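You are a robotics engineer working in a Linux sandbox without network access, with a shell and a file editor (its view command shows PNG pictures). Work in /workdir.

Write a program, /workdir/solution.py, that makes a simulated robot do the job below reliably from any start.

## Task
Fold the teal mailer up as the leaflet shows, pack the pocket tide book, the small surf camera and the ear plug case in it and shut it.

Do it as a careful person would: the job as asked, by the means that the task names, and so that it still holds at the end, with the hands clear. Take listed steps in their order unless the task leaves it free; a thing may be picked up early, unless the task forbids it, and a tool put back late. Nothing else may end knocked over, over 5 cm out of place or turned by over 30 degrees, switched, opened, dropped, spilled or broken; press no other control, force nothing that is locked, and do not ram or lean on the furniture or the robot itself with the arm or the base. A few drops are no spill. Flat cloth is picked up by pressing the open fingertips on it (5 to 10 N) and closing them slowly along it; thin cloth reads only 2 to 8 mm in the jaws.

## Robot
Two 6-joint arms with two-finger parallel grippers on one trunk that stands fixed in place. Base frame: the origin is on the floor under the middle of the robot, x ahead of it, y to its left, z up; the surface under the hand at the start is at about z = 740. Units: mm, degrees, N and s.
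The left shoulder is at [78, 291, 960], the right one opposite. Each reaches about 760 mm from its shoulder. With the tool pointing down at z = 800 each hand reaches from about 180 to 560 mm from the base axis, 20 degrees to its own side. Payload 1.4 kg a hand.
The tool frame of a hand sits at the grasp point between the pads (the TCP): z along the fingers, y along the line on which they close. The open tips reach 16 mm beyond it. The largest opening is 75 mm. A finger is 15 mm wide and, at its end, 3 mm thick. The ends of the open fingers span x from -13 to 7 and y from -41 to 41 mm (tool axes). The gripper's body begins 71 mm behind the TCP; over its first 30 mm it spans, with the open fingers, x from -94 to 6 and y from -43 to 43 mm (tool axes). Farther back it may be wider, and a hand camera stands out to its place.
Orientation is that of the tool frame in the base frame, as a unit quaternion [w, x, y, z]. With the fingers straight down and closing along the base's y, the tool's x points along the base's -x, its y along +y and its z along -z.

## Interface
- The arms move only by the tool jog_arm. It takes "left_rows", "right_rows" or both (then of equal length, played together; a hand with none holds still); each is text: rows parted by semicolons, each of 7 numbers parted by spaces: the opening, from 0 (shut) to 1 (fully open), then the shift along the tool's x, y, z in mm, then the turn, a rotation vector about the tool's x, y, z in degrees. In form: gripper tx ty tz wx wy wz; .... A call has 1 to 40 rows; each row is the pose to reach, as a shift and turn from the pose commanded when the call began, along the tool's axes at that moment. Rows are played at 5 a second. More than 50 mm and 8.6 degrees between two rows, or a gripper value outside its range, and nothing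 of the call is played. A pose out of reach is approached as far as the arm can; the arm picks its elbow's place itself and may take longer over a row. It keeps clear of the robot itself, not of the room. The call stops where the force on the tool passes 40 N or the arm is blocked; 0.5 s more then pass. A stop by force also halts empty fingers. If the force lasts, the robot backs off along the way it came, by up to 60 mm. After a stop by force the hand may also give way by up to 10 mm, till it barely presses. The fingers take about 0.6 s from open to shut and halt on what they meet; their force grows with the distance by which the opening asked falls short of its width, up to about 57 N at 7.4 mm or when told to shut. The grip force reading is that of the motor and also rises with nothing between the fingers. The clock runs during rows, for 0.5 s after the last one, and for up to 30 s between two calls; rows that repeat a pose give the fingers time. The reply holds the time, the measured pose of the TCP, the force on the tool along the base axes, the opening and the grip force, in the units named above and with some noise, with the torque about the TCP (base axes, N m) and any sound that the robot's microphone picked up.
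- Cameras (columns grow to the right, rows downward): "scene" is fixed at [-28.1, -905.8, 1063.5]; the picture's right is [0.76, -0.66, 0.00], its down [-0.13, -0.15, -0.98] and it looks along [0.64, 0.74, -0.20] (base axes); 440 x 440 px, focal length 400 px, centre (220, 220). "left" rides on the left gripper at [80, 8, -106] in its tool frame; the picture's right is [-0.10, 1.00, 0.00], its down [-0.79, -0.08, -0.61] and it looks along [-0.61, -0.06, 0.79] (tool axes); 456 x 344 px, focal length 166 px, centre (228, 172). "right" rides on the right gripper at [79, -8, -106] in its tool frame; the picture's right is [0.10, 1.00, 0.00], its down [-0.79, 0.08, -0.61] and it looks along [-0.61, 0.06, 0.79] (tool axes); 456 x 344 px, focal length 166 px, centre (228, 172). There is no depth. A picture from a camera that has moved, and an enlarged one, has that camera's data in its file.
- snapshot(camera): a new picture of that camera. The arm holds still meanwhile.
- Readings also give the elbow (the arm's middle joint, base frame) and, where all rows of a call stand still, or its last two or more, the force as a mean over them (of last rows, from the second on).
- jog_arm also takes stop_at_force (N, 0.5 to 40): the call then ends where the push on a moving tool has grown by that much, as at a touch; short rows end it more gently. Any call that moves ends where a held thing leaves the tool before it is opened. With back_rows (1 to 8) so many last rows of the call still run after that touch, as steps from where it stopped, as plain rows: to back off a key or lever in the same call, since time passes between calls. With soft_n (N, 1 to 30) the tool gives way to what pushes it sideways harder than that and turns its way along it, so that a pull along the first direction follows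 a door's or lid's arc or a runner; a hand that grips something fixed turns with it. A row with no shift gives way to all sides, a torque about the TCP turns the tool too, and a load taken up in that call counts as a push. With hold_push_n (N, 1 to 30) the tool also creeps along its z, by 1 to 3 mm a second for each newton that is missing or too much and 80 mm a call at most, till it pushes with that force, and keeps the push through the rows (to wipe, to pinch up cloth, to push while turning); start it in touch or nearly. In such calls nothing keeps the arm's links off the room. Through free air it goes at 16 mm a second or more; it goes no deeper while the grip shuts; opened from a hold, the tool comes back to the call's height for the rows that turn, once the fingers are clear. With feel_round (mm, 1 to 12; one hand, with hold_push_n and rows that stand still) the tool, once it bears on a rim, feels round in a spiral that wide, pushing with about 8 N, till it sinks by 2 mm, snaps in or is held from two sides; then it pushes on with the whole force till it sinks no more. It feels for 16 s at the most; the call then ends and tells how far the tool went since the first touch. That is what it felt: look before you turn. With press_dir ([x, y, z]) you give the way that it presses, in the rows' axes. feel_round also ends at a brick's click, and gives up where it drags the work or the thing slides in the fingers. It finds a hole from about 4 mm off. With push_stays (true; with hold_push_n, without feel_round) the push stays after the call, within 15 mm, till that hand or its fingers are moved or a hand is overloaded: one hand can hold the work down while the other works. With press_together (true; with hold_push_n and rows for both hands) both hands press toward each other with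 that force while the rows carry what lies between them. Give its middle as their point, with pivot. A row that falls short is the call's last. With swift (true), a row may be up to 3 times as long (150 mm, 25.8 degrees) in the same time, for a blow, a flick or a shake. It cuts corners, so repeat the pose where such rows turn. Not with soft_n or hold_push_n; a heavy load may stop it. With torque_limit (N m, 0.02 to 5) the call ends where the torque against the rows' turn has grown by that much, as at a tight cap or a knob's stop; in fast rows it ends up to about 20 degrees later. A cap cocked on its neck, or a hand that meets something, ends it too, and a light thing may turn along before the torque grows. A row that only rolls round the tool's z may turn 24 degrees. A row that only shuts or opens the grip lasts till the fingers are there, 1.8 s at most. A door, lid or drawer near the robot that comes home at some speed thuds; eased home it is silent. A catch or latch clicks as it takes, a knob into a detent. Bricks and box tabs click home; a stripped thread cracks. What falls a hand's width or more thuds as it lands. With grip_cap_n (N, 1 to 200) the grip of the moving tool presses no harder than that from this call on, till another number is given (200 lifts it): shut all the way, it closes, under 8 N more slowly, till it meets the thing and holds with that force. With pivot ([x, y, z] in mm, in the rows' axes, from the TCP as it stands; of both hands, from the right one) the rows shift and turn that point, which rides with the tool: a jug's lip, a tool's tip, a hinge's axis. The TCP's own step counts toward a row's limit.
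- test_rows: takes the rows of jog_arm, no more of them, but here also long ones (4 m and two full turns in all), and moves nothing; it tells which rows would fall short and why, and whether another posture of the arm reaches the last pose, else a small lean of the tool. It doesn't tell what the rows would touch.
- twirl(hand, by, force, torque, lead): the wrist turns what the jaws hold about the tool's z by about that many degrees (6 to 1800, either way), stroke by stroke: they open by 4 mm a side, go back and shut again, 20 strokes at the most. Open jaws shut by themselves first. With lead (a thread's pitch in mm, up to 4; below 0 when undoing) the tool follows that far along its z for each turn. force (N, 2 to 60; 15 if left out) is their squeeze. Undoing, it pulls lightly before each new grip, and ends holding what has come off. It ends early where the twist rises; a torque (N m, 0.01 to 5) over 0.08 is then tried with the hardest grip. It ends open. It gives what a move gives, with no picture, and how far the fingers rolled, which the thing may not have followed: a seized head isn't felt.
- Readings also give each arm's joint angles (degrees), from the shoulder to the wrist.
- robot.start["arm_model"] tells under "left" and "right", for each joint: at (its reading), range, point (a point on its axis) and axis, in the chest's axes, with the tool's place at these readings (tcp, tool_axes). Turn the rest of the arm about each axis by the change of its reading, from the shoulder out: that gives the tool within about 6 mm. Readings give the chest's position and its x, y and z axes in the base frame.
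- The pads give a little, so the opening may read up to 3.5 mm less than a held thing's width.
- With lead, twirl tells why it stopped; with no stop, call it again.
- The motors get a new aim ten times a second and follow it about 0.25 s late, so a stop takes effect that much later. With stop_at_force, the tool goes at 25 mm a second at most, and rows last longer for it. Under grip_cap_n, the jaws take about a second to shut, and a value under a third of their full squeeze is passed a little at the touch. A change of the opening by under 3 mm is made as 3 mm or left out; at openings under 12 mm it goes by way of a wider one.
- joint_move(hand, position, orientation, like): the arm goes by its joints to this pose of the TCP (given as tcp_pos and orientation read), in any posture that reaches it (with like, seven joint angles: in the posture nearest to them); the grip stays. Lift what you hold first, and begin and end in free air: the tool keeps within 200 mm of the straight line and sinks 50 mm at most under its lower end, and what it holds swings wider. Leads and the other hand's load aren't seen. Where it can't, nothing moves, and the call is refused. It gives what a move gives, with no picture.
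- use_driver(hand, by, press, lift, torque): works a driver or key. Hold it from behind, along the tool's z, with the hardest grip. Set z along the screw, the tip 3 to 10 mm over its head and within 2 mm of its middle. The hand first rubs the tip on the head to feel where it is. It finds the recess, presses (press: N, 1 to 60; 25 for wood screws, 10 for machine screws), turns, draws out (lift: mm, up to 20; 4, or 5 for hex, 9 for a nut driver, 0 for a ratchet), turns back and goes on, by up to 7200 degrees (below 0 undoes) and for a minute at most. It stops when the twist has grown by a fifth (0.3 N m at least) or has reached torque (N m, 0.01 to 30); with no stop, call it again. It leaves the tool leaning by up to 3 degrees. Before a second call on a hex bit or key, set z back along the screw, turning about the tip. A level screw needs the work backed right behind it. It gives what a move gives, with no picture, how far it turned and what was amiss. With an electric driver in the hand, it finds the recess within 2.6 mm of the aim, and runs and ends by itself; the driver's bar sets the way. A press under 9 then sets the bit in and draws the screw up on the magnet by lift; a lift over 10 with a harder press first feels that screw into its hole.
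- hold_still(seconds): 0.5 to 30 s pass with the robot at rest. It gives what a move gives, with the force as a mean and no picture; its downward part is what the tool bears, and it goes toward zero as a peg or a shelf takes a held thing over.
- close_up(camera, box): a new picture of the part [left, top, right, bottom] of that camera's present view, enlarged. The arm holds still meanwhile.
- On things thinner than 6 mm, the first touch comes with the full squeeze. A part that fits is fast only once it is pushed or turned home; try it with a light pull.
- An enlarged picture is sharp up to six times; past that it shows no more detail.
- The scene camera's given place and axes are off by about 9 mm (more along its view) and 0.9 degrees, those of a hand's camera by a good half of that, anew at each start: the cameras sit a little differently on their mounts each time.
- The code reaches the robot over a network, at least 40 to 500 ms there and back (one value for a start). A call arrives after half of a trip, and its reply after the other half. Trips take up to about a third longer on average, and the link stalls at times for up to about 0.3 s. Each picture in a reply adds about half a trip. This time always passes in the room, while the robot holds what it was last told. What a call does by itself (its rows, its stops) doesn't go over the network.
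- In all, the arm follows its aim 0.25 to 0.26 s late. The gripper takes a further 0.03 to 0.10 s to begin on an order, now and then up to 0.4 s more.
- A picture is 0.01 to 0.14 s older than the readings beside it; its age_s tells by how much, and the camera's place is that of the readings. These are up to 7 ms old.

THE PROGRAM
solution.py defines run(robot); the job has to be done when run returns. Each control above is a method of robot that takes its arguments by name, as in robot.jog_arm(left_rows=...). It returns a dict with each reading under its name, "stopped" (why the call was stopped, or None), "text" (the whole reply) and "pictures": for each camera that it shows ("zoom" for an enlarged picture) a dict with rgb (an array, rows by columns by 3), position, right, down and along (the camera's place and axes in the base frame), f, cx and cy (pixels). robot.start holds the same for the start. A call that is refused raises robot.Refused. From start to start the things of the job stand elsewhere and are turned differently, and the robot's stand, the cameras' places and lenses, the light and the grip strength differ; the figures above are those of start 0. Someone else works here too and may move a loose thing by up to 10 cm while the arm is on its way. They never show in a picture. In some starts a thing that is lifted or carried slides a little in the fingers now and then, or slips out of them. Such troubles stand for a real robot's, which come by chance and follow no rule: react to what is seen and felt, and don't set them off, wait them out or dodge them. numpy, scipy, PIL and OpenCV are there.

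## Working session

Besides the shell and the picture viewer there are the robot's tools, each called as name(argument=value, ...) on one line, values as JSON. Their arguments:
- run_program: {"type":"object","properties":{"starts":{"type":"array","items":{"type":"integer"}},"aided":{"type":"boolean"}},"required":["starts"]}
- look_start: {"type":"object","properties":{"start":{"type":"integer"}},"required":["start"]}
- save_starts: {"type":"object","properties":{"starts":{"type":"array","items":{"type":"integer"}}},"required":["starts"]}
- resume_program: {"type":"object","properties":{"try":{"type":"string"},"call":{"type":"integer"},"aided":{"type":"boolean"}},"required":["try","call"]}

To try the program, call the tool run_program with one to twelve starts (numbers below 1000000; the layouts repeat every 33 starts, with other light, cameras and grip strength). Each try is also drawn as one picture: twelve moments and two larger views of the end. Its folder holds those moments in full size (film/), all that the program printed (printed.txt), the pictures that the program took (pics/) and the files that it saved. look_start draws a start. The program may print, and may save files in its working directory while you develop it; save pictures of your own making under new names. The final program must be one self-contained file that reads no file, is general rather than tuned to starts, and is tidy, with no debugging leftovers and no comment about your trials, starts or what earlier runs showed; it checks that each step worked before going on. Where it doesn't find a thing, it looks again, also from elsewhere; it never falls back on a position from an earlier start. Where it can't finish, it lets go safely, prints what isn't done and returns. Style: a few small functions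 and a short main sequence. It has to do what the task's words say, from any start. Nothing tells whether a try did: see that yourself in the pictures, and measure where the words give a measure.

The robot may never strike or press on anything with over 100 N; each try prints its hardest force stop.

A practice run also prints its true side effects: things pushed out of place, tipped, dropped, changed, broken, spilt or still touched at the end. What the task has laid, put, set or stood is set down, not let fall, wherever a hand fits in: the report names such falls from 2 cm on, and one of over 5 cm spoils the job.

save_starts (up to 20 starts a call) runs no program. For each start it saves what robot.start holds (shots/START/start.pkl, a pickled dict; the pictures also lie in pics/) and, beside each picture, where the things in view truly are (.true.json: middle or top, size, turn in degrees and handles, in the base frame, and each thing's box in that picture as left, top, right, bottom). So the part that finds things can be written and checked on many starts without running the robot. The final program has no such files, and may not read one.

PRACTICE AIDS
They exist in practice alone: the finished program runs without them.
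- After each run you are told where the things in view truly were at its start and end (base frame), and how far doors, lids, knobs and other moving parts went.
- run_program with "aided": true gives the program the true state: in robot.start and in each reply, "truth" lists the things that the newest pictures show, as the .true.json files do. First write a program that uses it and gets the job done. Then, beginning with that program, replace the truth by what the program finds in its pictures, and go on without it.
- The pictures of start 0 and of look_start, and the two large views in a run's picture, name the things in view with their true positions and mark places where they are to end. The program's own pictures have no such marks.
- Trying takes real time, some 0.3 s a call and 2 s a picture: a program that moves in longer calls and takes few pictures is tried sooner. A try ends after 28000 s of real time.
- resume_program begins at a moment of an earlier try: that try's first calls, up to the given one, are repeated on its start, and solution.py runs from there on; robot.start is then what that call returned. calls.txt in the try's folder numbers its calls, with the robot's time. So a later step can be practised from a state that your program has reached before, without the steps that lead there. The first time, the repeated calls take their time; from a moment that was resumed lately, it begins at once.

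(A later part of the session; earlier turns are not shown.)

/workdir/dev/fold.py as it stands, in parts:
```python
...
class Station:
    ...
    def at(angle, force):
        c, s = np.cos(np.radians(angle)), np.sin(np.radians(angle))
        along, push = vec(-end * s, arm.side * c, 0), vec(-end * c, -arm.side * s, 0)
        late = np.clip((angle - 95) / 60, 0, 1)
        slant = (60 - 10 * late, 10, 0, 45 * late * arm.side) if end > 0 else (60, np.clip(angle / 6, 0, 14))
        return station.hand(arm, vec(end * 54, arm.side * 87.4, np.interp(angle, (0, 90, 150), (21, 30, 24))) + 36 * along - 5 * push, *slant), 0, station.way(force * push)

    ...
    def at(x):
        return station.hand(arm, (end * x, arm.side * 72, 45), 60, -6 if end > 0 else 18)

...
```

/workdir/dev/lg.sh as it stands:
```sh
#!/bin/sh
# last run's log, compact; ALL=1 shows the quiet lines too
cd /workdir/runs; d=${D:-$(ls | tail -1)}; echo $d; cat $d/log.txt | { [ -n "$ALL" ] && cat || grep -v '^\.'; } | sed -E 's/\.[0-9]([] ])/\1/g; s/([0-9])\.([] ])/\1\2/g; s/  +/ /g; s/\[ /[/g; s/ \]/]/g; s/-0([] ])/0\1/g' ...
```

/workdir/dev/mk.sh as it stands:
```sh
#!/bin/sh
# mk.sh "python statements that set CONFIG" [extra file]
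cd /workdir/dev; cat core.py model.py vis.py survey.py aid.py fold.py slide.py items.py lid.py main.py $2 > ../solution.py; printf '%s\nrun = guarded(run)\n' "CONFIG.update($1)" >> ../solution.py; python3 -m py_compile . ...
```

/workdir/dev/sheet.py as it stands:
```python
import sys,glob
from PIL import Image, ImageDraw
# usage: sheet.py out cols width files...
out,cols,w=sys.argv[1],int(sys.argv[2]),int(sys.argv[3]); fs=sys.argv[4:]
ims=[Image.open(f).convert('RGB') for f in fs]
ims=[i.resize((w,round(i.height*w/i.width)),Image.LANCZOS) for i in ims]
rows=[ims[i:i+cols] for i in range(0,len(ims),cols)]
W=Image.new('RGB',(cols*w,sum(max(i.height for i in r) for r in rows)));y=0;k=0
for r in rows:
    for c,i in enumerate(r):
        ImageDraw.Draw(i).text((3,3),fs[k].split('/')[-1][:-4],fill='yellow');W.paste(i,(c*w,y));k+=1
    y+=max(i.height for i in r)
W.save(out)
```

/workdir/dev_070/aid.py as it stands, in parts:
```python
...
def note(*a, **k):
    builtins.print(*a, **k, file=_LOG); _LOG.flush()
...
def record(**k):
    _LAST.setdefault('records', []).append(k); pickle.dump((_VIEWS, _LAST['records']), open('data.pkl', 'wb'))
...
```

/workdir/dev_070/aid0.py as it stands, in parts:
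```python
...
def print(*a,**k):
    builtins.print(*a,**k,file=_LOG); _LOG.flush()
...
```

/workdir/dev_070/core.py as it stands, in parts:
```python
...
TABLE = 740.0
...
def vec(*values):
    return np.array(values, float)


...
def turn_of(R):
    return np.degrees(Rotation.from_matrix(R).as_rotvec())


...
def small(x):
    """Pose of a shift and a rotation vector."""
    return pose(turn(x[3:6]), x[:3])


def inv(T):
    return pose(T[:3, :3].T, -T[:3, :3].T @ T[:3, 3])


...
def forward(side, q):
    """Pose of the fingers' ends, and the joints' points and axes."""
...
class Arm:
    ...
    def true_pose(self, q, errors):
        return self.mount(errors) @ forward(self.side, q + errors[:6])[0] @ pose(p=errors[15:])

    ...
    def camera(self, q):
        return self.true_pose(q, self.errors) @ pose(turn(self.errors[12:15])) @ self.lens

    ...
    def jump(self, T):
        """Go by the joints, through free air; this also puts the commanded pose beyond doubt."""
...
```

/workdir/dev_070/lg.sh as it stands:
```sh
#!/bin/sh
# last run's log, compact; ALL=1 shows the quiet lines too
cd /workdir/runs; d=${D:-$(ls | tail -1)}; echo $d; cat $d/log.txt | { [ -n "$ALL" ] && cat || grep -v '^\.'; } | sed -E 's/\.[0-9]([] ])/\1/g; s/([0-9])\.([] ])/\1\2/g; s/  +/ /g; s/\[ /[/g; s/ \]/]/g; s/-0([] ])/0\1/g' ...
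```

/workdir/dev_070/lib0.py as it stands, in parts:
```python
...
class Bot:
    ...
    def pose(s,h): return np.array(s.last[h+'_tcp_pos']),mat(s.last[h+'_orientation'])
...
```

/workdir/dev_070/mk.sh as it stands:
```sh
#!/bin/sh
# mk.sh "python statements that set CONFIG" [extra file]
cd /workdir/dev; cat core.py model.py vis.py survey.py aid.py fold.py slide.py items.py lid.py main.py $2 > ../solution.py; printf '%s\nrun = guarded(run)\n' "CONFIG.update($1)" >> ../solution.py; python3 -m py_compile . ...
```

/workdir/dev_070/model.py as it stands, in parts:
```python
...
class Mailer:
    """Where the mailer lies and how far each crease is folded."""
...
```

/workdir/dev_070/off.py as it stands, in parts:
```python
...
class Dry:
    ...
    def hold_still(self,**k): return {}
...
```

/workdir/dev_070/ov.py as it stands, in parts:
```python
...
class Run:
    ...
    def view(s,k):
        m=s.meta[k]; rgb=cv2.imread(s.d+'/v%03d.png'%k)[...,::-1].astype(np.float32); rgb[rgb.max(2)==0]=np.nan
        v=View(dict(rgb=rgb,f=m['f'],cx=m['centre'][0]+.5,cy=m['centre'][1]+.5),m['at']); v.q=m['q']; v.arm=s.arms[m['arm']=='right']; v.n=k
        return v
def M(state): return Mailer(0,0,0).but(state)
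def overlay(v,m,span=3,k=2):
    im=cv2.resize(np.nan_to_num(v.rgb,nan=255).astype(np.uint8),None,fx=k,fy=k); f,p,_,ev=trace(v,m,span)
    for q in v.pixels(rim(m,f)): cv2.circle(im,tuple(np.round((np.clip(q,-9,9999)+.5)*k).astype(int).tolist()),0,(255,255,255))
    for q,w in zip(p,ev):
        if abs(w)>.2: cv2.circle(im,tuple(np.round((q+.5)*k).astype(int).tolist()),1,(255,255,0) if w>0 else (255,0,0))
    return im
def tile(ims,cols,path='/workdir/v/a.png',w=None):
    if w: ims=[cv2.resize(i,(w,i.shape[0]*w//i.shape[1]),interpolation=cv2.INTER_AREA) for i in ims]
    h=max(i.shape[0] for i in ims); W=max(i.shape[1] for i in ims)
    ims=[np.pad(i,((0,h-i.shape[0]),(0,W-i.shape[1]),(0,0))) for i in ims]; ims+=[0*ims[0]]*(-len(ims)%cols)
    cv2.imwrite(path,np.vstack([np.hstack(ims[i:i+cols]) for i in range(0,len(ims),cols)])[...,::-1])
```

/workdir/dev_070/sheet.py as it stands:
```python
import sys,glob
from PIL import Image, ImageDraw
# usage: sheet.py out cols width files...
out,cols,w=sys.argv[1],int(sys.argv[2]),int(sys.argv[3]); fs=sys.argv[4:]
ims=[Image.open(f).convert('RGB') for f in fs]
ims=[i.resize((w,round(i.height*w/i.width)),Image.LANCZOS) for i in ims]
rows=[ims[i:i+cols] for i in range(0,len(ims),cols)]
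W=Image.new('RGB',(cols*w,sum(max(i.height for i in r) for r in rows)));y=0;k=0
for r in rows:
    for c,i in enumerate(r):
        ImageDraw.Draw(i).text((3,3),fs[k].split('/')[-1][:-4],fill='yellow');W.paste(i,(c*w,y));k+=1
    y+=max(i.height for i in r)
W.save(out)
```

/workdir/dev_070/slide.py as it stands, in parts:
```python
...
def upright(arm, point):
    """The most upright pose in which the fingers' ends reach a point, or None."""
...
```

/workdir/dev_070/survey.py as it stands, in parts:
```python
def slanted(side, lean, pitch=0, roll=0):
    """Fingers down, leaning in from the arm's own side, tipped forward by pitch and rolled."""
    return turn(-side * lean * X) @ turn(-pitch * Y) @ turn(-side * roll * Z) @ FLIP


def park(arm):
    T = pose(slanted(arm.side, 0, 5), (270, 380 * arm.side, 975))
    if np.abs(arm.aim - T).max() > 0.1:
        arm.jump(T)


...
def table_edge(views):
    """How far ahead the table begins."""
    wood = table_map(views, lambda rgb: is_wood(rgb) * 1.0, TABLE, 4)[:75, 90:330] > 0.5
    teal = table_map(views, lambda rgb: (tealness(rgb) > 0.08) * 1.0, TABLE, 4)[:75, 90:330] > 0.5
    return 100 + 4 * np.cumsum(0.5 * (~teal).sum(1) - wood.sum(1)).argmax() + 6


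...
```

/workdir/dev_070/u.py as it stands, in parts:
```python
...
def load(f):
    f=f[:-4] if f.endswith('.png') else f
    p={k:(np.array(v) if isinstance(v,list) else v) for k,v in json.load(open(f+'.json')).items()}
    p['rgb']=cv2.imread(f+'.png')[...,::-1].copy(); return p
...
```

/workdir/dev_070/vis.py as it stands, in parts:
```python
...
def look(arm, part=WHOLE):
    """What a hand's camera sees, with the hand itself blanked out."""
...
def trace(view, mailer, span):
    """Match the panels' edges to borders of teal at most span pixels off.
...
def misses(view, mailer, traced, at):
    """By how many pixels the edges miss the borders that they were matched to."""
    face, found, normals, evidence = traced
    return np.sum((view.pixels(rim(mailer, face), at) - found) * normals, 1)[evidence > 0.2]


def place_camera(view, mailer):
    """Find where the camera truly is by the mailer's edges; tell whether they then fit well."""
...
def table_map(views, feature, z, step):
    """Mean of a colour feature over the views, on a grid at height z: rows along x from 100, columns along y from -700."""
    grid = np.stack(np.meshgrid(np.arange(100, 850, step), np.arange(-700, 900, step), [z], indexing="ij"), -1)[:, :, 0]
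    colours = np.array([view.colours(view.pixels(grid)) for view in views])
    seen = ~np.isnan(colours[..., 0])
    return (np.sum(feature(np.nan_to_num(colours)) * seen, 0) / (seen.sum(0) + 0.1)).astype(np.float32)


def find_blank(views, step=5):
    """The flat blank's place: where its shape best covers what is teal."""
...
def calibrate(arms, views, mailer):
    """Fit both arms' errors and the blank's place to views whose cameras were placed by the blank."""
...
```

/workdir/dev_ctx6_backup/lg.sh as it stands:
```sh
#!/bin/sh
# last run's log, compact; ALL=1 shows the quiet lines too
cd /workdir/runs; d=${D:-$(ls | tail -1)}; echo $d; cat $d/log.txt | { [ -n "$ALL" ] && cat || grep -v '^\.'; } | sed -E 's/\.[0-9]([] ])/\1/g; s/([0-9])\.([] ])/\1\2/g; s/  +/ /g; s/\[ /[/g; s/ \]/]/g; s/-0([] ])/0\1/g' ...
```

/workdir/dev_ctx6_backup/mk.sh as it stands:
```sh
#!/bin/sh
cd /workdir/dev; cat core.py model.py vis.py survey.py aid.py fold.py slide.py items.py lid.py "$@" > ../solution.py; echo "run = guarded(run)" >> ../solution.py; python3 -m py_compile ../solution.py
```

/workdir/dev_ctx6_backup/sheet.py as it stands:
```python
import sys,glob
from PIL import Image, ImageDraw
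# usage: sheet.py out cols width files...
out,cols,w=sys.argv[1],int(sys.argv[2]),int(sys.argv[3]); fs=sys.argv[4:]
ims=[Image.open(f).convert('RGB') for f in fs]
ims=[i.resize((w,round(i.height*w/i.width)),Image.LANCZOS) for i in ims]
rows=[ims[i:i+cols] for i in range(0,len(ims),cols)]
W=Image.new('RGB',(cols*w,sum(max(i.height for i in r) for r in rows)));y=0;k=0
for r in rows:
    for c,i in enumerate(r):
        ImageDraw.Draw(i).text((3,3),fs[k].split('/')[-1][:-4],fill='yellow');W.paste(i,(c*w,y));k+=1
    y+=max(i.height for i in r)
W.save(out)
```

```bash
cd /workdir/dev; cat > t14.py <<'E'
from ov import *
import time
r=Run(sys.argv[1]); wide=[r.view(k) for k in range(4)]
off.note=print
for a in r.arms: a.errors=np.zeros(18)
for v in wide: v.at=v.arm.camera(v.q)
m=find_blank(wide); print(m['x'],m['y'],m['yaw'])
vs=[r.view(k) for k in range(4,22)]
for rnd in range(2):
  ims=[];good=[]
  for v in vs:
    v.at=v.arm.camera(v.q); g=v.at; ok=place_camera(v,m); t=trace(v,m,3); d=inv(g)@v.at
    if rnd: print(v.n,ok,(t[3]>.2).sum(),(t[3]<-.5).sum(),np.mean(np.abs(misses(v,m,t,v.at))<.8).round(2),d[:3,3],turn_of(d[:3,:3]))
    ims.append(overlay(v,m,3,1)); good+=[v]*int(ok)
  m=calibrate(r.arms,good,m)
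print(m['x'],m['y'],m['yaw'])
tile(ims,5,w=320)
E
python3 t14.py 076_start22; D=076_start22 ALL=1 W=200 ./lg.sh 400 | grep -n -A14 "^stroke" | head -50
```

```text
430 55 -76
calibration 17 [ 0.4 -1.1  0.9  2.4 -0.5 -0.5 -0.1 -0.9 -1.6  0.4 -0.1 -0.  -0.4 -1.  -0.   3.3  2.7 -4.6] [-0.7 -0.1 -1.   6.6  0.7 -2.5  0.1  0.9 -3.3 -0.2 -0.1 -0.   0.5 -0.3 -0.   2.6 -3.5  2.7] [3.1 2.4 2.  0.5 0.6 0.5]
4 True 184 8 0.73 [-0.   1.3  0.1] [-0.  -0.2  0.3]
5 True 150 1 0.83 [1.7 0.7 0.2] [ 0.4 -0.2  0.2]
6 True 149 4 0.79 [-2.4  0.4  0.3] [ 0.2  0.3 -0.1]
7 True 128 1 0.8 [-2.2  1.4  1.4] [ 0.2  0.3 -0.1]
8 True 133 4 0.82 [ 2.6 -0.4 -1.9] [ 0.  -0.  -0.5]
9 True 145 3 0.72 [1.9 0.9 3.4] [-0.3  0.1 -0.3]
10 True 131 0 0.94 [-1.4  1.3 -0.9] [ 0.1  0.1 -0.2]
11 True 128 5 0.7 [ 0.3 -8.4 -0.8] [-1.6 -0.5  1.1]
12 True 179 3 0.78 [ 2.7 -3.3 -3.3] [-0.4 -0.3 -0.1]
13 True 183 9 0.86 [ 0.7 -3.1  2. ] [-0.5 -0.   0.1]
14 True 133 0 0.89 [ 6.8 -1.5  0.3] [ 0.1 -1.  -0.6]
15 True 164 6 0.88 [0.9 0.8 0.5] [ 0.3  0.2 -0. ]
16 False 4 66 0.25 [0. 0. 0.] [-0.  0. -0.]
17 True 148 5 0.86 [-7.1 11.4  0.8] [-0.4  0.  -1.5]
18 True 149 5 0.73 [-0.6  4.2  0.2] [1.6 0.2 0.5]
19 True 144 1 0.81 [ 3.3 -0.5 -0.3] [ 0.2 -1.   0.5]
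20 True 137 8 0.82 [-2.6 -0.8  0.3] [-1.   0.2 -0. ]
21 True 194 2 0.82 [-5.3 -1.9 -1.8] [0.1 0.9 0.4]
calibration 17 [ 0.5 -0.9  0.8  2.4 -0.4 -0.5 -0.1 -0.9 -1.5  0.3 -0.1 -0.  -0.4 -1.  -0.   3.3  2.8 -4.7] [-0.8 -0.1 -1.   6.6  0.7 -2.5  0.1  0.9 -3.3 -0.2 -0.1 -0.   0.5 -0.3 -0.   2.6 -3.5  2.7] [3.2 2.4 2.  0.5 0.6 0.5]
405.0329606187118 51.60874620889374 -75.47202138111517
51:stroke [410 54 -75] [405 135 0]
52-.t115 l[438 214 787] e[-2 0 0] F[-2 1 1] w75
53-.t116 l[441 214 750] e[0 -1 -1] F[-1 1 1] w0
54-.t118 l[440 214 746] e[-1 -1 5] F[0 1 8] w0
55- touch left -3 6.7
56-.t120 r[378 -105 785] e[-1 1 -1] F[-2 -1 0] w75
57-.t121 r[380 -105 750] e[0 2 0] F[-1 0 2] w0
58-.t124 r[378 -106 743] e[-2 1 2] F[-1 0 6] w0
59- touch right -3 3.8
60-.t130 l[330 225 747] e[0 0 0] F[3 -1 2] w0 r[539 64 752] e[0 0 0] F[4 3 0] w0 M(452 99 -26 t0) |stopped in row 28 (right hand): the force on the tool passed its limit at 40 N (the readings are from af
61-TROUBLE placing the blank a move was stopped: stopped in row 28 (right hand): the force on the tool passed its limit at 40 N (the readings are from after the stop); the commanded pose is now the measu
62-.t132 r[539 65 752] e[0 1 0] F[-5 -4 1] w0
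63-.t135 r[511 50 901] e[-3 -1 -3] F[-1 -2 -2] w0
64-.t137 r[266 -380 975] e[-3 0 0] F[5 -1 2] w0
65-.t139 l[328 222 747] e[-1 -2 0] F[0 1 2] w0
--
78:stroke [452 112 -26] [400 80 0]
79-.t161 l[354 238 789] e[4 -1 3] F[-2 0 2] w0
80-.t162 l[347 240 749] e[-3 0 -2] F[0 0 2] w0
81-.t164 l[347 240 748] e[-3 0 6] F[-3 1 11] w0
82- touch left -3 8.1
83-.t166 r[559 -10 797] e[4 6 11] F[-10 -6 -1] w0
84-.t167 r[551 -15 768] e[-3 0 16] F[-10 -5 7] w0
85-.t169 r[544 -18 746] e[-10 -2 5] F[-7 -4 8] w0 M(455 100 -25 t0)
86- touch right -3 5.1
87-.t174 l[259 134 737] e[0 -6 -3] F[-1 2 2] w0 r[539 25 748] e[-1 6 7] F[0 -1 6] w0 M(419 75 4 t0) Lbe-20 Lo-2
88-.t176 l[250 147 786] e[0 -1 0] F[1 0 -1] w0 r[550 10 795] e[1 -1 8] F[-7 -5 -1] w0 Lbe-8
89-.t178 r[267 -380 975] e[-2 0 0] F[4 -1 3] w0
90-.t179 l[343 114 1005] e[-1 -2 -3] F[-4 3 -3] w0
91-.t181 l[273 382 974] e[3 2 0] F[2 1 0] w0
92-.t183 r[348 52 1014] e[3 9 6] F[-6 -8 -6] w0
--
95:stroke [422 82 3] [400 80 0]
96-.t187 l[273 136 790] e[4 -4 4] F[-2 2 1] w0
97-.t188 l[267 140 751] e[-1 0 0] F[1 1 2] w0
98-.t191 l[267 140 738] e[-1 -1 -3] F[0 0 2] w0 M(417 75 4 t3) Lbe-20
99- touch left -3 -2.8
100-.t192 r[581 28 799] e[5 5 12] F[-11 -7 0] w0 M(413 79 4 t4)
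101-.t194 r[577 25 773] e[2 3 21] F[0 2 9] w0
102-.t196 r[560 14 744] e[-14 -7 3] F[-2 -1 9] w0
103- touch right -3 2.9
104-.t198 l[260 147 738] e[1 6 -3] F[1 -1 -1] w0 r[540 6 745] e[0 -12 4] F[-5 -4 2] w0 M(403 78 -1 t6) Lbe-17
105-.t200 l[254 149 787] e[3 0 0] F[0 0 -2] w0 r[550 9 799] e[1 -1 13] F[-6 -5 -2] w0 M(403 78 -2 t0) Lbe-9
106-.t202 r[268 -380 975] e[-1 0 0] F[2 1 0] w0
107-.t204 l[342 115 1006] e[-2 -1 -1] F[-4 2 -3] w0
108-.t206 l[270 381 974] e[0 1 0] F[4 0 2] w0
109-.t208 r[350 53 1014] e[5 10 6] F[-8 -10 -7] w0
```

View /workdir/v/a.png

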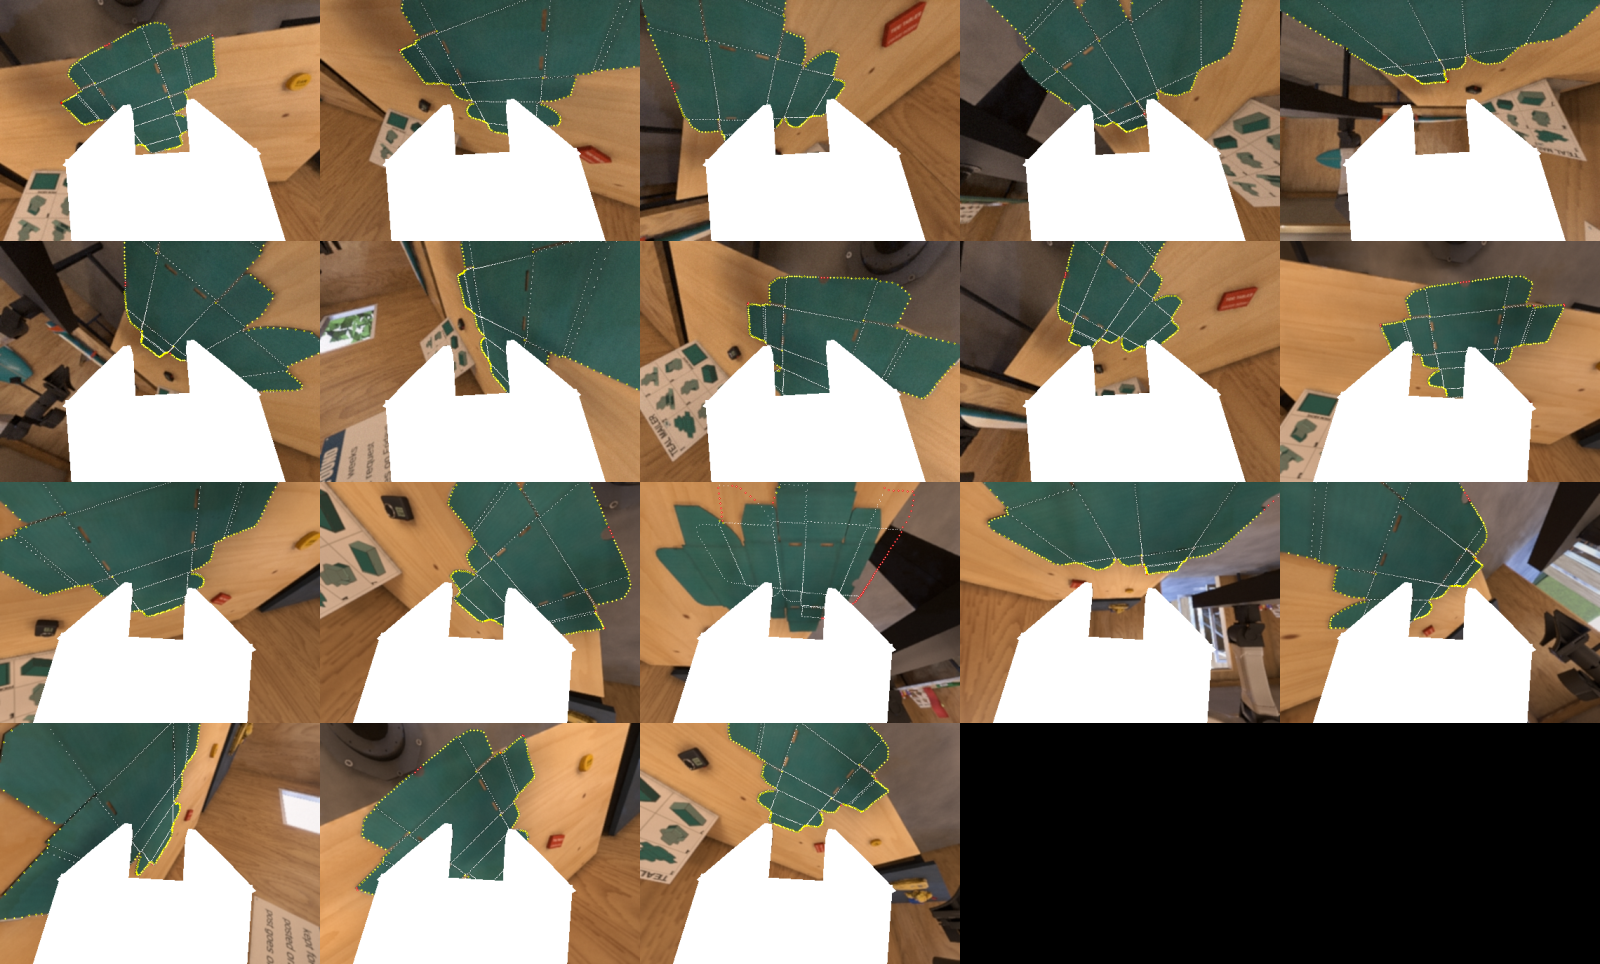

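```bash
cd /workdir/dev; cat > t20.py <<'E'
from ov import *
ims=[]
for d in sys.argv[1:]:
    r=Run(d); wide=[r.view(k) for k in range(4)]
    for v in wide: v.at=v.arm.camera(v.q)
    im=np.stack([table_map(wide,lambda rgb:rgb[...,c],TABLE,4) for c in range(3)],-1).clip(0,255).astype(np.uint8).copy()
    e=table_edge(wide); im[int((e-100)/4),::2]=(255,0,0)
    ims.append(cv2.resize(im[::-1,::-1],None,fx=2,fy=2))
    if 0: print([r.meta[k]['q'].round() for k in range(4,22)])
tile(ims,2)
E
python3 t20.py 076_start0 076_start22 076_start7 076_start14; python3 - <<'E'
import pickle,numpy as np
np.set_printoptions(precision=0,suppress=True)
m,_=pickle.load(open('/workdir/runs/076_start22/data.pkl','rb'))
for k in range(13,22): print(k,m[k]['q'])
E
sed -n 45,62p ../runs/076_start22/calls.txt | cut -c1-250
```

```text
13 [40. 46. 51. 79. 90. 40.]
14 [40. 37. 83. 29. 86. 45.]
15 [ 44.  43.  64.  54. 107.  -8.]
16 [ 39.  57.  36.  73.  79. -59.]
17 [ 29.  49.  69.  35.  48. -45.]
18 [ 27.  51.  63.  55.  49. -13.]
19 [ 17.  37. 123. -30.  41.  51.]
20 [32. 38. 86. 35. 61. 62.]
21 [44. 40. 40. 75. 93.  8.]
45 37.3 s close_up
46 37.7 s snapshot
47 39.1 s joint_move
48 39.4 s close_up
49 39.8 s snapshot
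50 41.3 s joint_move
51 41.5 s close_up
52 41.9 s snapshot
53 43.5 s joint_move
54 43.8 s close_up
55 44.1 s snapshot
56 45.4 s joint_move
57 45.7 s close_up
58 46.1 s snapshot
59 47.9 s joint_move
60 48.2 s close_up
61 48.5 s snapshot
62 50.1 s joint_move
```

View /workdir/v/a.png

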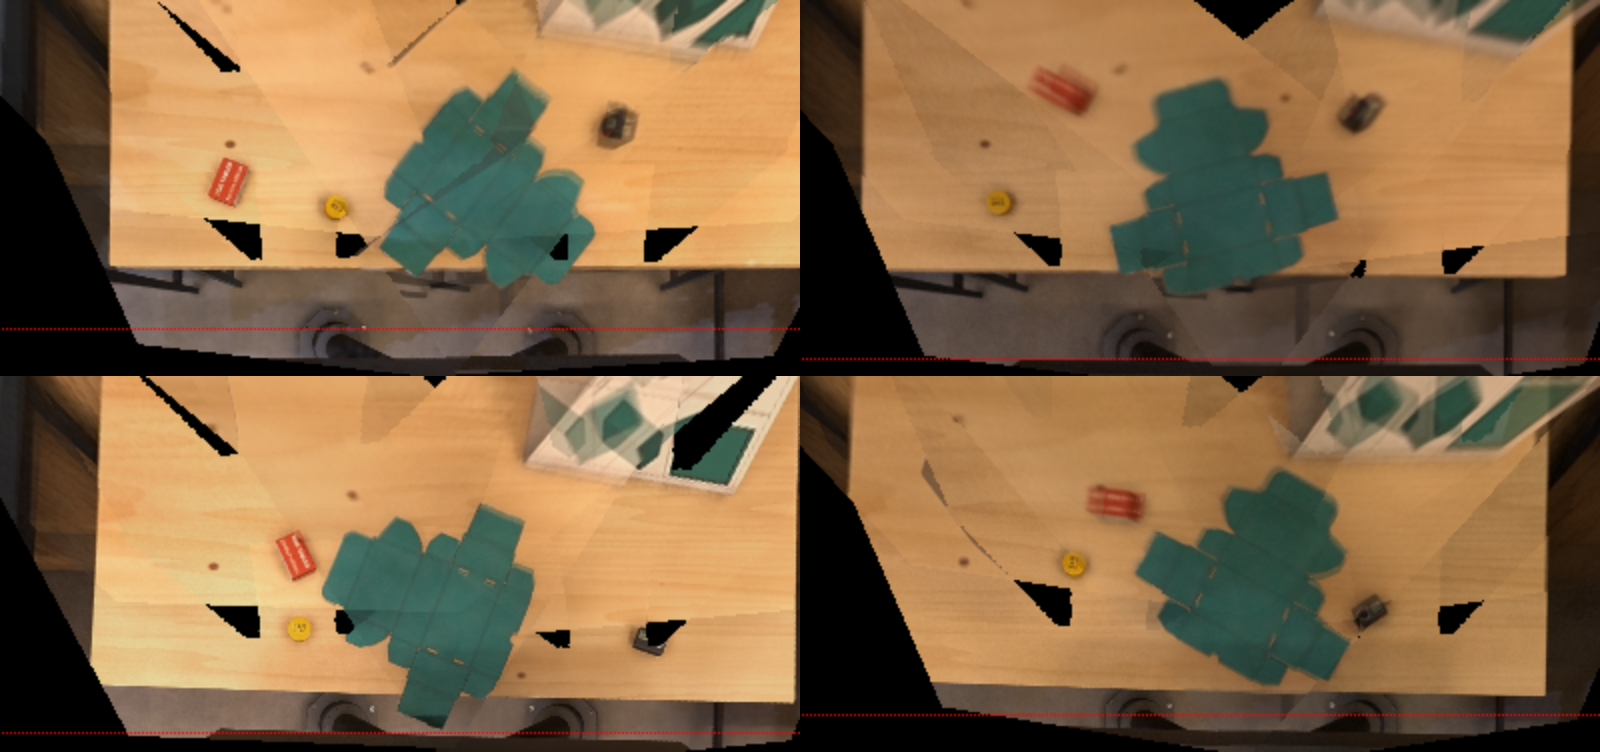

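```bash
cd /workdir/dev; ls ../runs/076_start22/film | tr '\n' ' '; cat > t21.py <<'E'
from ov import *
r=Run('076_start22'); m=Mailer(405.0,51.6,-75.5)
v=r.view(16); v.at=v.arm.camera(v.q); print(v.at[:3,3], v.at[:3,2])
best=None
rng=np.random.default_rng(0); g=v.at
for k in range(60):
    v.at=g@small(rng.normal(size=6)*[25,25,25,6,6,6])
    if place_camera(v,m):
        d=inv(g)@v.at; print(v.at[:3,3]-g[:3,3],turn_of(v.at[:3,:3]@g[:3,:3].T)); 
        fit=least_squares(lambda q: (lambda d: np.r_[d[:3,3],turn_of(d[:3,:3])*3])(inv(v.arm.camera(q))@v.at), v.q); print(v.q, fit.x)
        break
E
python3 t21.py; python3 sheet.py ../v/a.png 3 520 ../runs/076_start22/film/0[2345]*.png
```

```text
00_0s.png 01_24s.png 02_49s.png 03_74s.png 04_97s.png 05_121s.png 06_145s.png 07_183s.png 08_230s.png 09_296s.png 10_367s.png 11_448s.png [490.2 -90.6 987.9] [-0.2  0.8 -0.6]
[-11.4  -7.1 -27.7] [-5.8  6.3 -0. ]
[ 39.3  57.4  35.6  72.5  79.  -59.5] [ 39.6  60.3  38.   75.8  79.6 -59.2]
```

View /workdir/v/a.png

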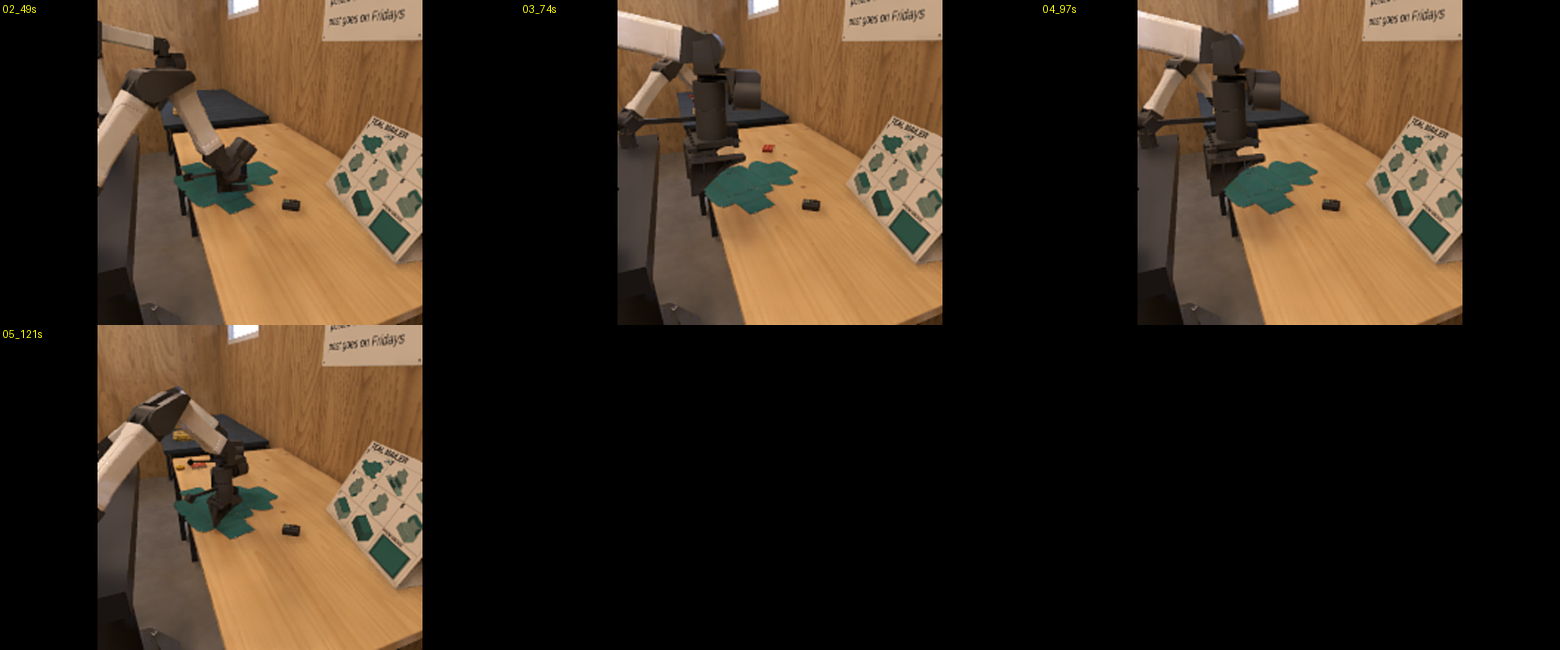

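```bash
cd /workdir/dev; cat >> t21.py <<'E'
t=trace(v,m,3); print((t[3]>.2).sum(),(t[3]<-.5).sum(),np.mean(np.abs(misses(v,m,t,v.at))<.8))
tile([overlay(v,m,3,2)],1)
for k in range(13,22):
    v=r.view(k); v.at=v.arm.camera(v.q)
    if k==16: v.at=v.arm.camera(fit.x)
    place_camera(v,m)
    e=v.arm.errors.copy(); 
    f=least_squares(lambda q: (lambda d: np.r_[d[:3,3],turn_of(d[:3,:3])*3])(inv(v.arm.camera(q))@v.at), v.q); print(k,v.q.round(), (f.x-v.q+e[:6]).round(1))
E
python3 t21.py; cat ../runs/076_start22/pics/06[01]*.json | cut -c1-300
```

```text
[490.2 -90.6 987.9] [-0.2  0.8 -0.6]
[-11.4  -7.1 -27.7] [-5.8  6.3 -0. ]
[ 39.3  57.4  35.6  72.5  79.  -59.5] [ 39.6  60.3  38.   75.8  79.6 -59.2]
163 5 0.7055214723926381
13 [40. 46. 51. 79. 90. 40.] [-0.6 -0.9  0.9  5.1  0.9 -2.3]
14 [40. 37. 83. 29. 86. 45.] [ 0.1  0.9 -3.   8.3  1.9 -1.6]
15 [ 44.  43.  64.  54. 107.  -8.] [-0.6  0.3 -1.6  7.1  0.7 -2.4]
16 [ 39.  57.  36.  73.  79. -59.] [-0.5  2.7  1.4  9.8  1.3 -2.3]
17 [ 29.  49.  69.  35.  48. -45.] [-0.9  0.  -3.8  8.   0.9 -3. ]
18 [ 27.  51.  63.  55.  49. -13.] [-0.7  2.2 -5.3 10.6  0.9 -3.4]
19 [ 17.  37. 123. -30.  41.  51.] [-0.6 -0.4 -1.1  7.4  1.1 -1.8]
20 [32. 38. 86. 35. 61. 62.] [-0.9 -1.   0.4  5.3  1.4 -2.4]
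21 [44. 40. 40. 75. 93.  8.] [-1.5 -1.4  1.2  5.6 -0.4 -3.5]
{"position": [487.6, -98.0, 869.8], "right": [-0.9994, -0.007, 0.0362], "down": [0.0356, 0.0782, 0.9963], "along": [-0.0099, 0.997, -0.078], "f": 569.3, "cx": 228.0, "cy": 196.1, "age_s": 0.043}
```

View /workdir/v/a.png

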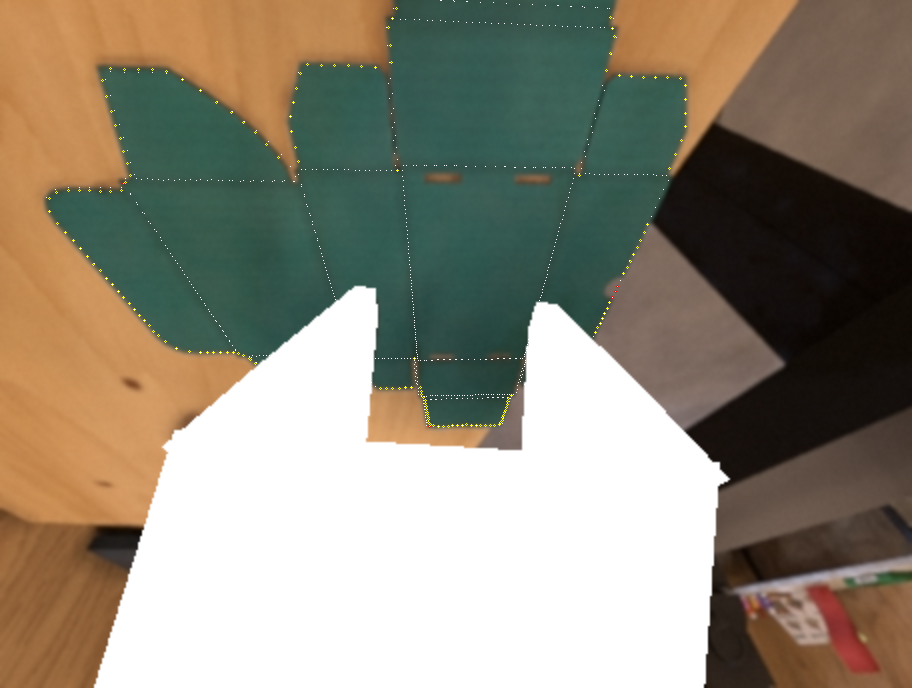

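```bash
cd /workdir/runs/076_start22/pics; for f in $(ls *.json | sed -n 26,43p); do echo $f $(python3 -c "
import json;d=json.load(open('$f'));print(d['position'],d['along'],d['age_s'])"); done; cd /workdir/dev;  python3 sheet.py ../v/a.png 4 400 $(ls ../runs/076_start22/pics/*.png | sed -n 30,37p)
```

```text
047_zoom.json [294.3, -3.4, 1036.2] [0.6554, 0.1145, -0.7466] 0.033
048_right.json [292.7, -4.5, 1034.6] [0.6476, 0.1077, -0.7544] 0.022
051_zoom.json [316.8, 27.2, 942.8] [0.8461, 0.2744, -0.4571] 0.04
052_right.json [316.5, 27.1, 942.4] [0.8452, 0.2739, -0.4588] 0.038
054_zoom.json [357.7, -65.9, 983.1] [0.6478, 0.5148, -0.5616] 0.016
055_right.json [357.7, -65.9, 983.1] [0.6478, 0.5148, -0.5616] 0.045
057_zoom.json [487.4, -76.2, 987.4] [-0.1217, 0.7993, -0.5884] 0.033
058_right.json [488.8, -74.9, 985.0] [-0.1188, 0.8018, -0.5856] 0.031
061_zoom.json [487.6, -98.0, 869.8] [-0.0099, 0.997, -0.078] 0.043
062_right.json [490.3, -96.2, 875.5] [-0.0086, 0.9979, -0.0643] 0.031
064_zoom.json [397.0, -115.3, 916.5] [0.2834, 0.8925, -0.351] 0.037
065_right.json [397.0, -115.2, 916.4] [0.2835, 0.8925, -0.351] 0.048
067_zoom.json [312.9, -111.6, 867.8] [0.7912, 0.5706, -0.2203] 0.022
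068_right.json [312.9, -111.6, 867.8] [0.7912, 0.5706, -0.2204] 0.033
071_zoom.json [322.8, 8.8, 987.0] [0.5812, 0.2969, -0.7577] 0.045
072_right.json [322.8, 8.8, 987.0] [0.5812, 0.2969, -0.7577] 0.023
074_zoom.json [317.9, -43.2, 1085.7] [0.6828, 0.5551, -0.4749] 0.041
075_right.json [318.3, -42.9, 1087.0] [0.6848, 0.5575, -0.4694] 0.019
```

View /workdir/v/a.png

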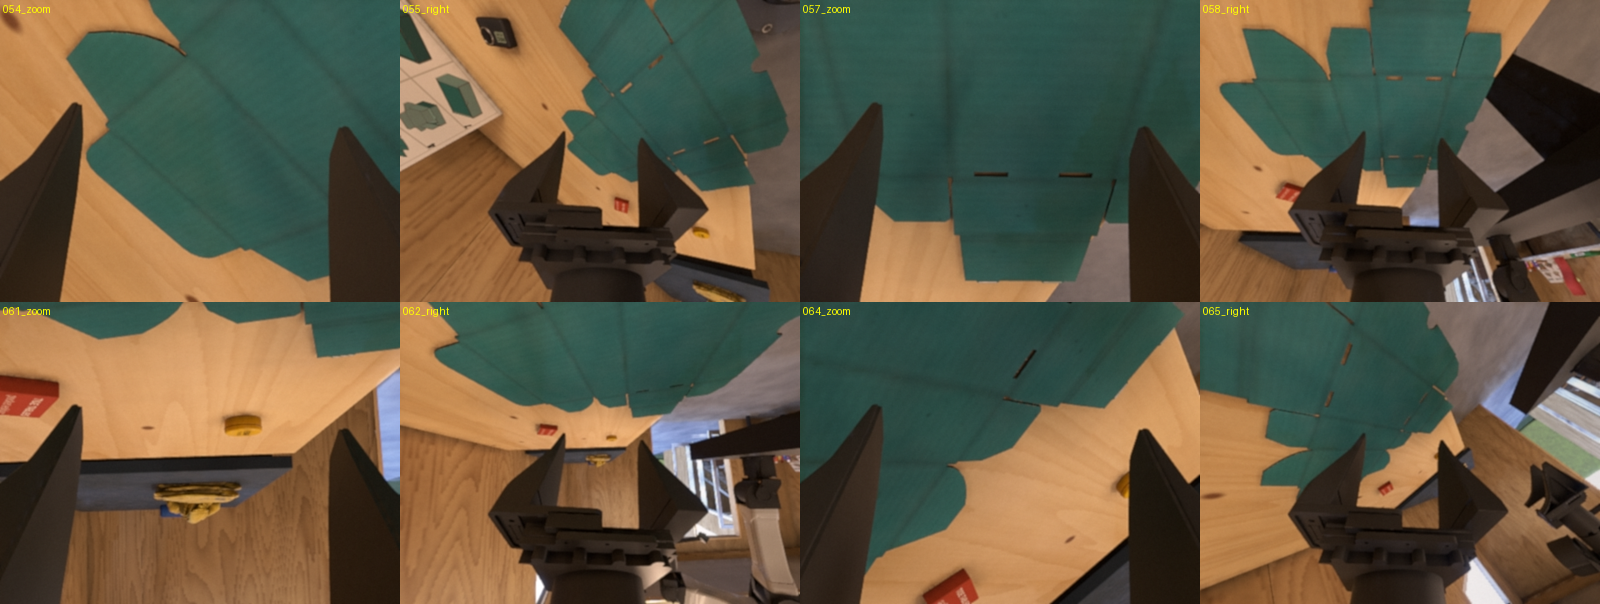

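```bash
cd /workdir/dev; cat > t22.py <<'E'
from ov import *
off.note=lambda *a:None
for name in sys.argv[1:]:
  r=Run(name); st=r.st; m=M(st['mailer']); rng=np.random.default_rng(0); print(name, m['x'],m['y'],m['yaw'])
  for k in range(4,22):
    v=r.view(k); g=v.at=v.arm.camera(v.q)
    for t in range(60):
        if place_camera(v,m): break
        v.at=g@small(rng.normal(size=6)*[25,25,25,6,6,6])
    T=v.at@inv(v.arm.lens); S=forward(v.arm.side,v.q)[0]; P=v.arm.true_pose(v.q,v.arm.errors)
    print(k,v.q.round(),'dp',(T-S)[:3,3].round(),'rot',turn_of(T[:3,:3]@S[:3,:3].T).round(1),'res',(T-P)[:3,3].round())
E
python3 t22.py 076_start22 076_start7 | sed -E 's/\. /  /g; s/\.\]/]/g; s/ +/ /g'
```

```text
076_start22 404.9520186022484 51.655781430079735 -75.463585126993
4 [25 29 77 73 89 24] dp [-17 4 8] rot [ 1.3 1.2 -1.3] res [ 1 -1 1]
5 [ 24 22 106 24 77 31] dp [-19 6 -2] rot [ 1.6 1.4 -0.9] res [ 0 1 -1]
6 [ 30 22 98 38 102 -22] dp [-17 5 2] rot [ 1 1.1 -0.9] res [-1 -1 -1]
7 [ 25 37 72 63 77 -74] dp [-13 3 4] rot [ 0 1.7 -0.6] res [-2 -1 0]
8 [ 13 38 82 44 42 -66] dp [-9 5 1] rot [-0.5 2.1 -0.5] res [ 2 2 -0]
9 [ 11 44 76 63 49 -35] dp [-9 2 4] rot [-0.3 1.3 0.3] res [ 4 -2 -1]
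10 [ -5 34 120 2 27 20] dp [-16 1 2] rot [0.2 1.7 0.1] res [-0 1 2]
11 [15 31 99 40 56 42] dp [-21 -0 4] rot [ 2 -0.1 -0.6] res [-3 -3 -0]
12 [29 29 59 79 88 -6] dp [-19 10 4] rot [ 0.5 0.9 -1.2] res [-2 4 0]
13 [40 46 51 79 90 40] dp [-17 -27 -2] rot [-4.7 2.9 1.6] res [-0 1 -3]
14 [40 37 83 29 86 45] dp [-13 -20 -13] rot [-6.5 2.9 0.4] res [-1 4 -0]
15 [ 44 43 64 54 107 -8] dp [ -9 -27 -2] rot [-5.8 3.2 1.4] res [-1 1 -1]
16 [ 39 57 36 73 79 -59] dp [-31 -42 -38] rot [-9.6 9 1.5] res [-23 -18 -34]
17 [ 29 49 69 35 48 -45] dp [ 1 -14 1] rot [-2.7 0.8 0.4] res [ 8 2 12]
18 [ 27 51 63 55 49 -13] dp [-12 -18 -4] rot [-3.8 3.7 1.5] res [ 0 -0 0]
19 [ 17 37 123 -30 41 51] dp [ -6 -7 -17] rot [-3.5 3.8 -0.8] res [-1 1 0]
20 [32 38 86 35 61 62] dp [-14 -19 -10] rot [-4.3 1.9 0.6] res [ 1 -2 -1]
21 [44 40 40 75 93 8] dp [-11 -33 -8] rot [-4.9 3 1.7] res [-0 -4 -0]
076_start7 374.17826508514514 -27.23758278857907 -22.27763952559038
4 [37 17 94 68 89 36] dp [-7 -7 5] rot [0.7 0.1 3.9] res [ 1 -1 1]
5 [ 36 11 121 18 83 42] dp [-11 -6 3] rot [-0.9 2.3 3.3] res [-1 0 -0]
6 [ 43 13 109 39 106 -10] dp [-11 -5 2] rot [-1.4 -0.2 4 ] res [0 1 0]
7 [ 36 24 93 54 79 -63] dp [-11 -2 2] rot [0.5 1 4 ] res [ 0 0 -1]
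8 [ 22 23 108 26 45 -53] dp [-13 -3 -0] rot [0.9 4 2.5] res [-1 -0 -1]
9 [ 19 27 104 45 48 -24] dp [-9 -5 3] rot [1.7 3.3 2 ] res [ 1 -1 -1]
10 [ 2 22 145 -22 31 32] dp [-6 -6 2] rot [-1.2 5 0.3] res [ 0 -1 -0]
11 [ 25 17 120 27 58 54] dp [-6 -4 5] rot [1.1 3.6 2.8] res [1 1 1]
12 [41 17 76 74 91 6] dp [-12 -4 5] rot [-0.1 0.7 4.2] res [-1 -0 1]
13 [44 26 82 71 90 44] dp [ -7 -19 6] rot [-5.1 2.3 -0 ] res [2 2 3]
14 [ 44 18 111 20 88 48] dp [ -8 -23 -9] rot [-5.1 2.2 -1.3] res [-1 -1 -1]
15 [ 49 23 96 44 108 -3] dp [ -7 -26 1] rot [-5 0.8 -1.7] res [ 0 -1 -1]
16 [ 42 32 80 56 79 -57] dp [ -6 -25 -0] rot [-4.4 0.5 -0.5] res [-0 1 -0]
17 [ 30 27 103 20 49 -44] dp [ -6 -22 -11] rot [-3.9 1.6 -1.8] res [-0 0 -1]
18 [ 27 30 99 40 50 -13] dp [ -9 -20 -3] rot [-4.3 1.6 -0.5] res [-0 0 -0]
19 [ 14 25 147 -40 39 48] dp [ -4 -12 -13] rot [-3.2 3.2 -1.3] res [ 0 0 -0]
20 [ 34 22 115 23 61 64] dp [ -6 -18 -5] rot [-4.6 2.9 -0.3] res [ 1 -1 1]
21 [47 26 61 79 93 12] dp [-11 -25 2] rot [-5.4 1.1 -1.4] res [-2 -0 2]
```

```bash
cd /workdir/dev; ./rs.sh 76 22 2>/dev/null; cat rs.sh; cat > x2.py <<'E'
def probe(job):
    arm=job.arms[1]; park(job.arms[0])
    for T in [pose(slanted(-1,15,0,100),(470,0,880)), pose(slanted(-1,0,0,40),(400,0,860)), pose(slanted(-1,0,0,40),(440,0,860)), pose(slanted(-1,0,0,40),(480,0,860)), upright(arm,vec(560,0,830))]:
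        arm.jump(T); note('pose',arm.q)
        for k in range(5):
            if k==4: arm.robot.hold_still(seconds=3)
            v=look(arm); record(kind='p',n=v.n)
    return True
def steps(job):
    yield "x", None
    yield "probe", probe
E
./mk.sh 'resume=("076_start22",1)' x2.py
```

```text
076_start22 1:68 2:68 3:81 4:96 5:158 6:183
#!/bin/sh
# rs.sh RUN -> stage numbers with their call numbers
d=$(ls -d /workdir/runs/$(printf %03d $1)_* | head -1); [ -n "$2" ] && d=$(ls -d /workdir/runs/$(printf %03d $1)_start$2)
python3 - $d <<'P'
import sys,re
d=sys.argv[1]; calls=[(int(l.split()[0]),float(l.split()[1])) for l in open(d+'/calls.txt') if l[0].isdigit()]
out=[]
for l in open(d+'/log.txt'):
    if l.startswith('.stage'):
        k,t=l.split()[1:]; out.append('%s:%d'%(k,min(calls,key=lambda c:abs(c[1]-float(t)))[0]))
print(d.split('/')[-1],*out)
P
```

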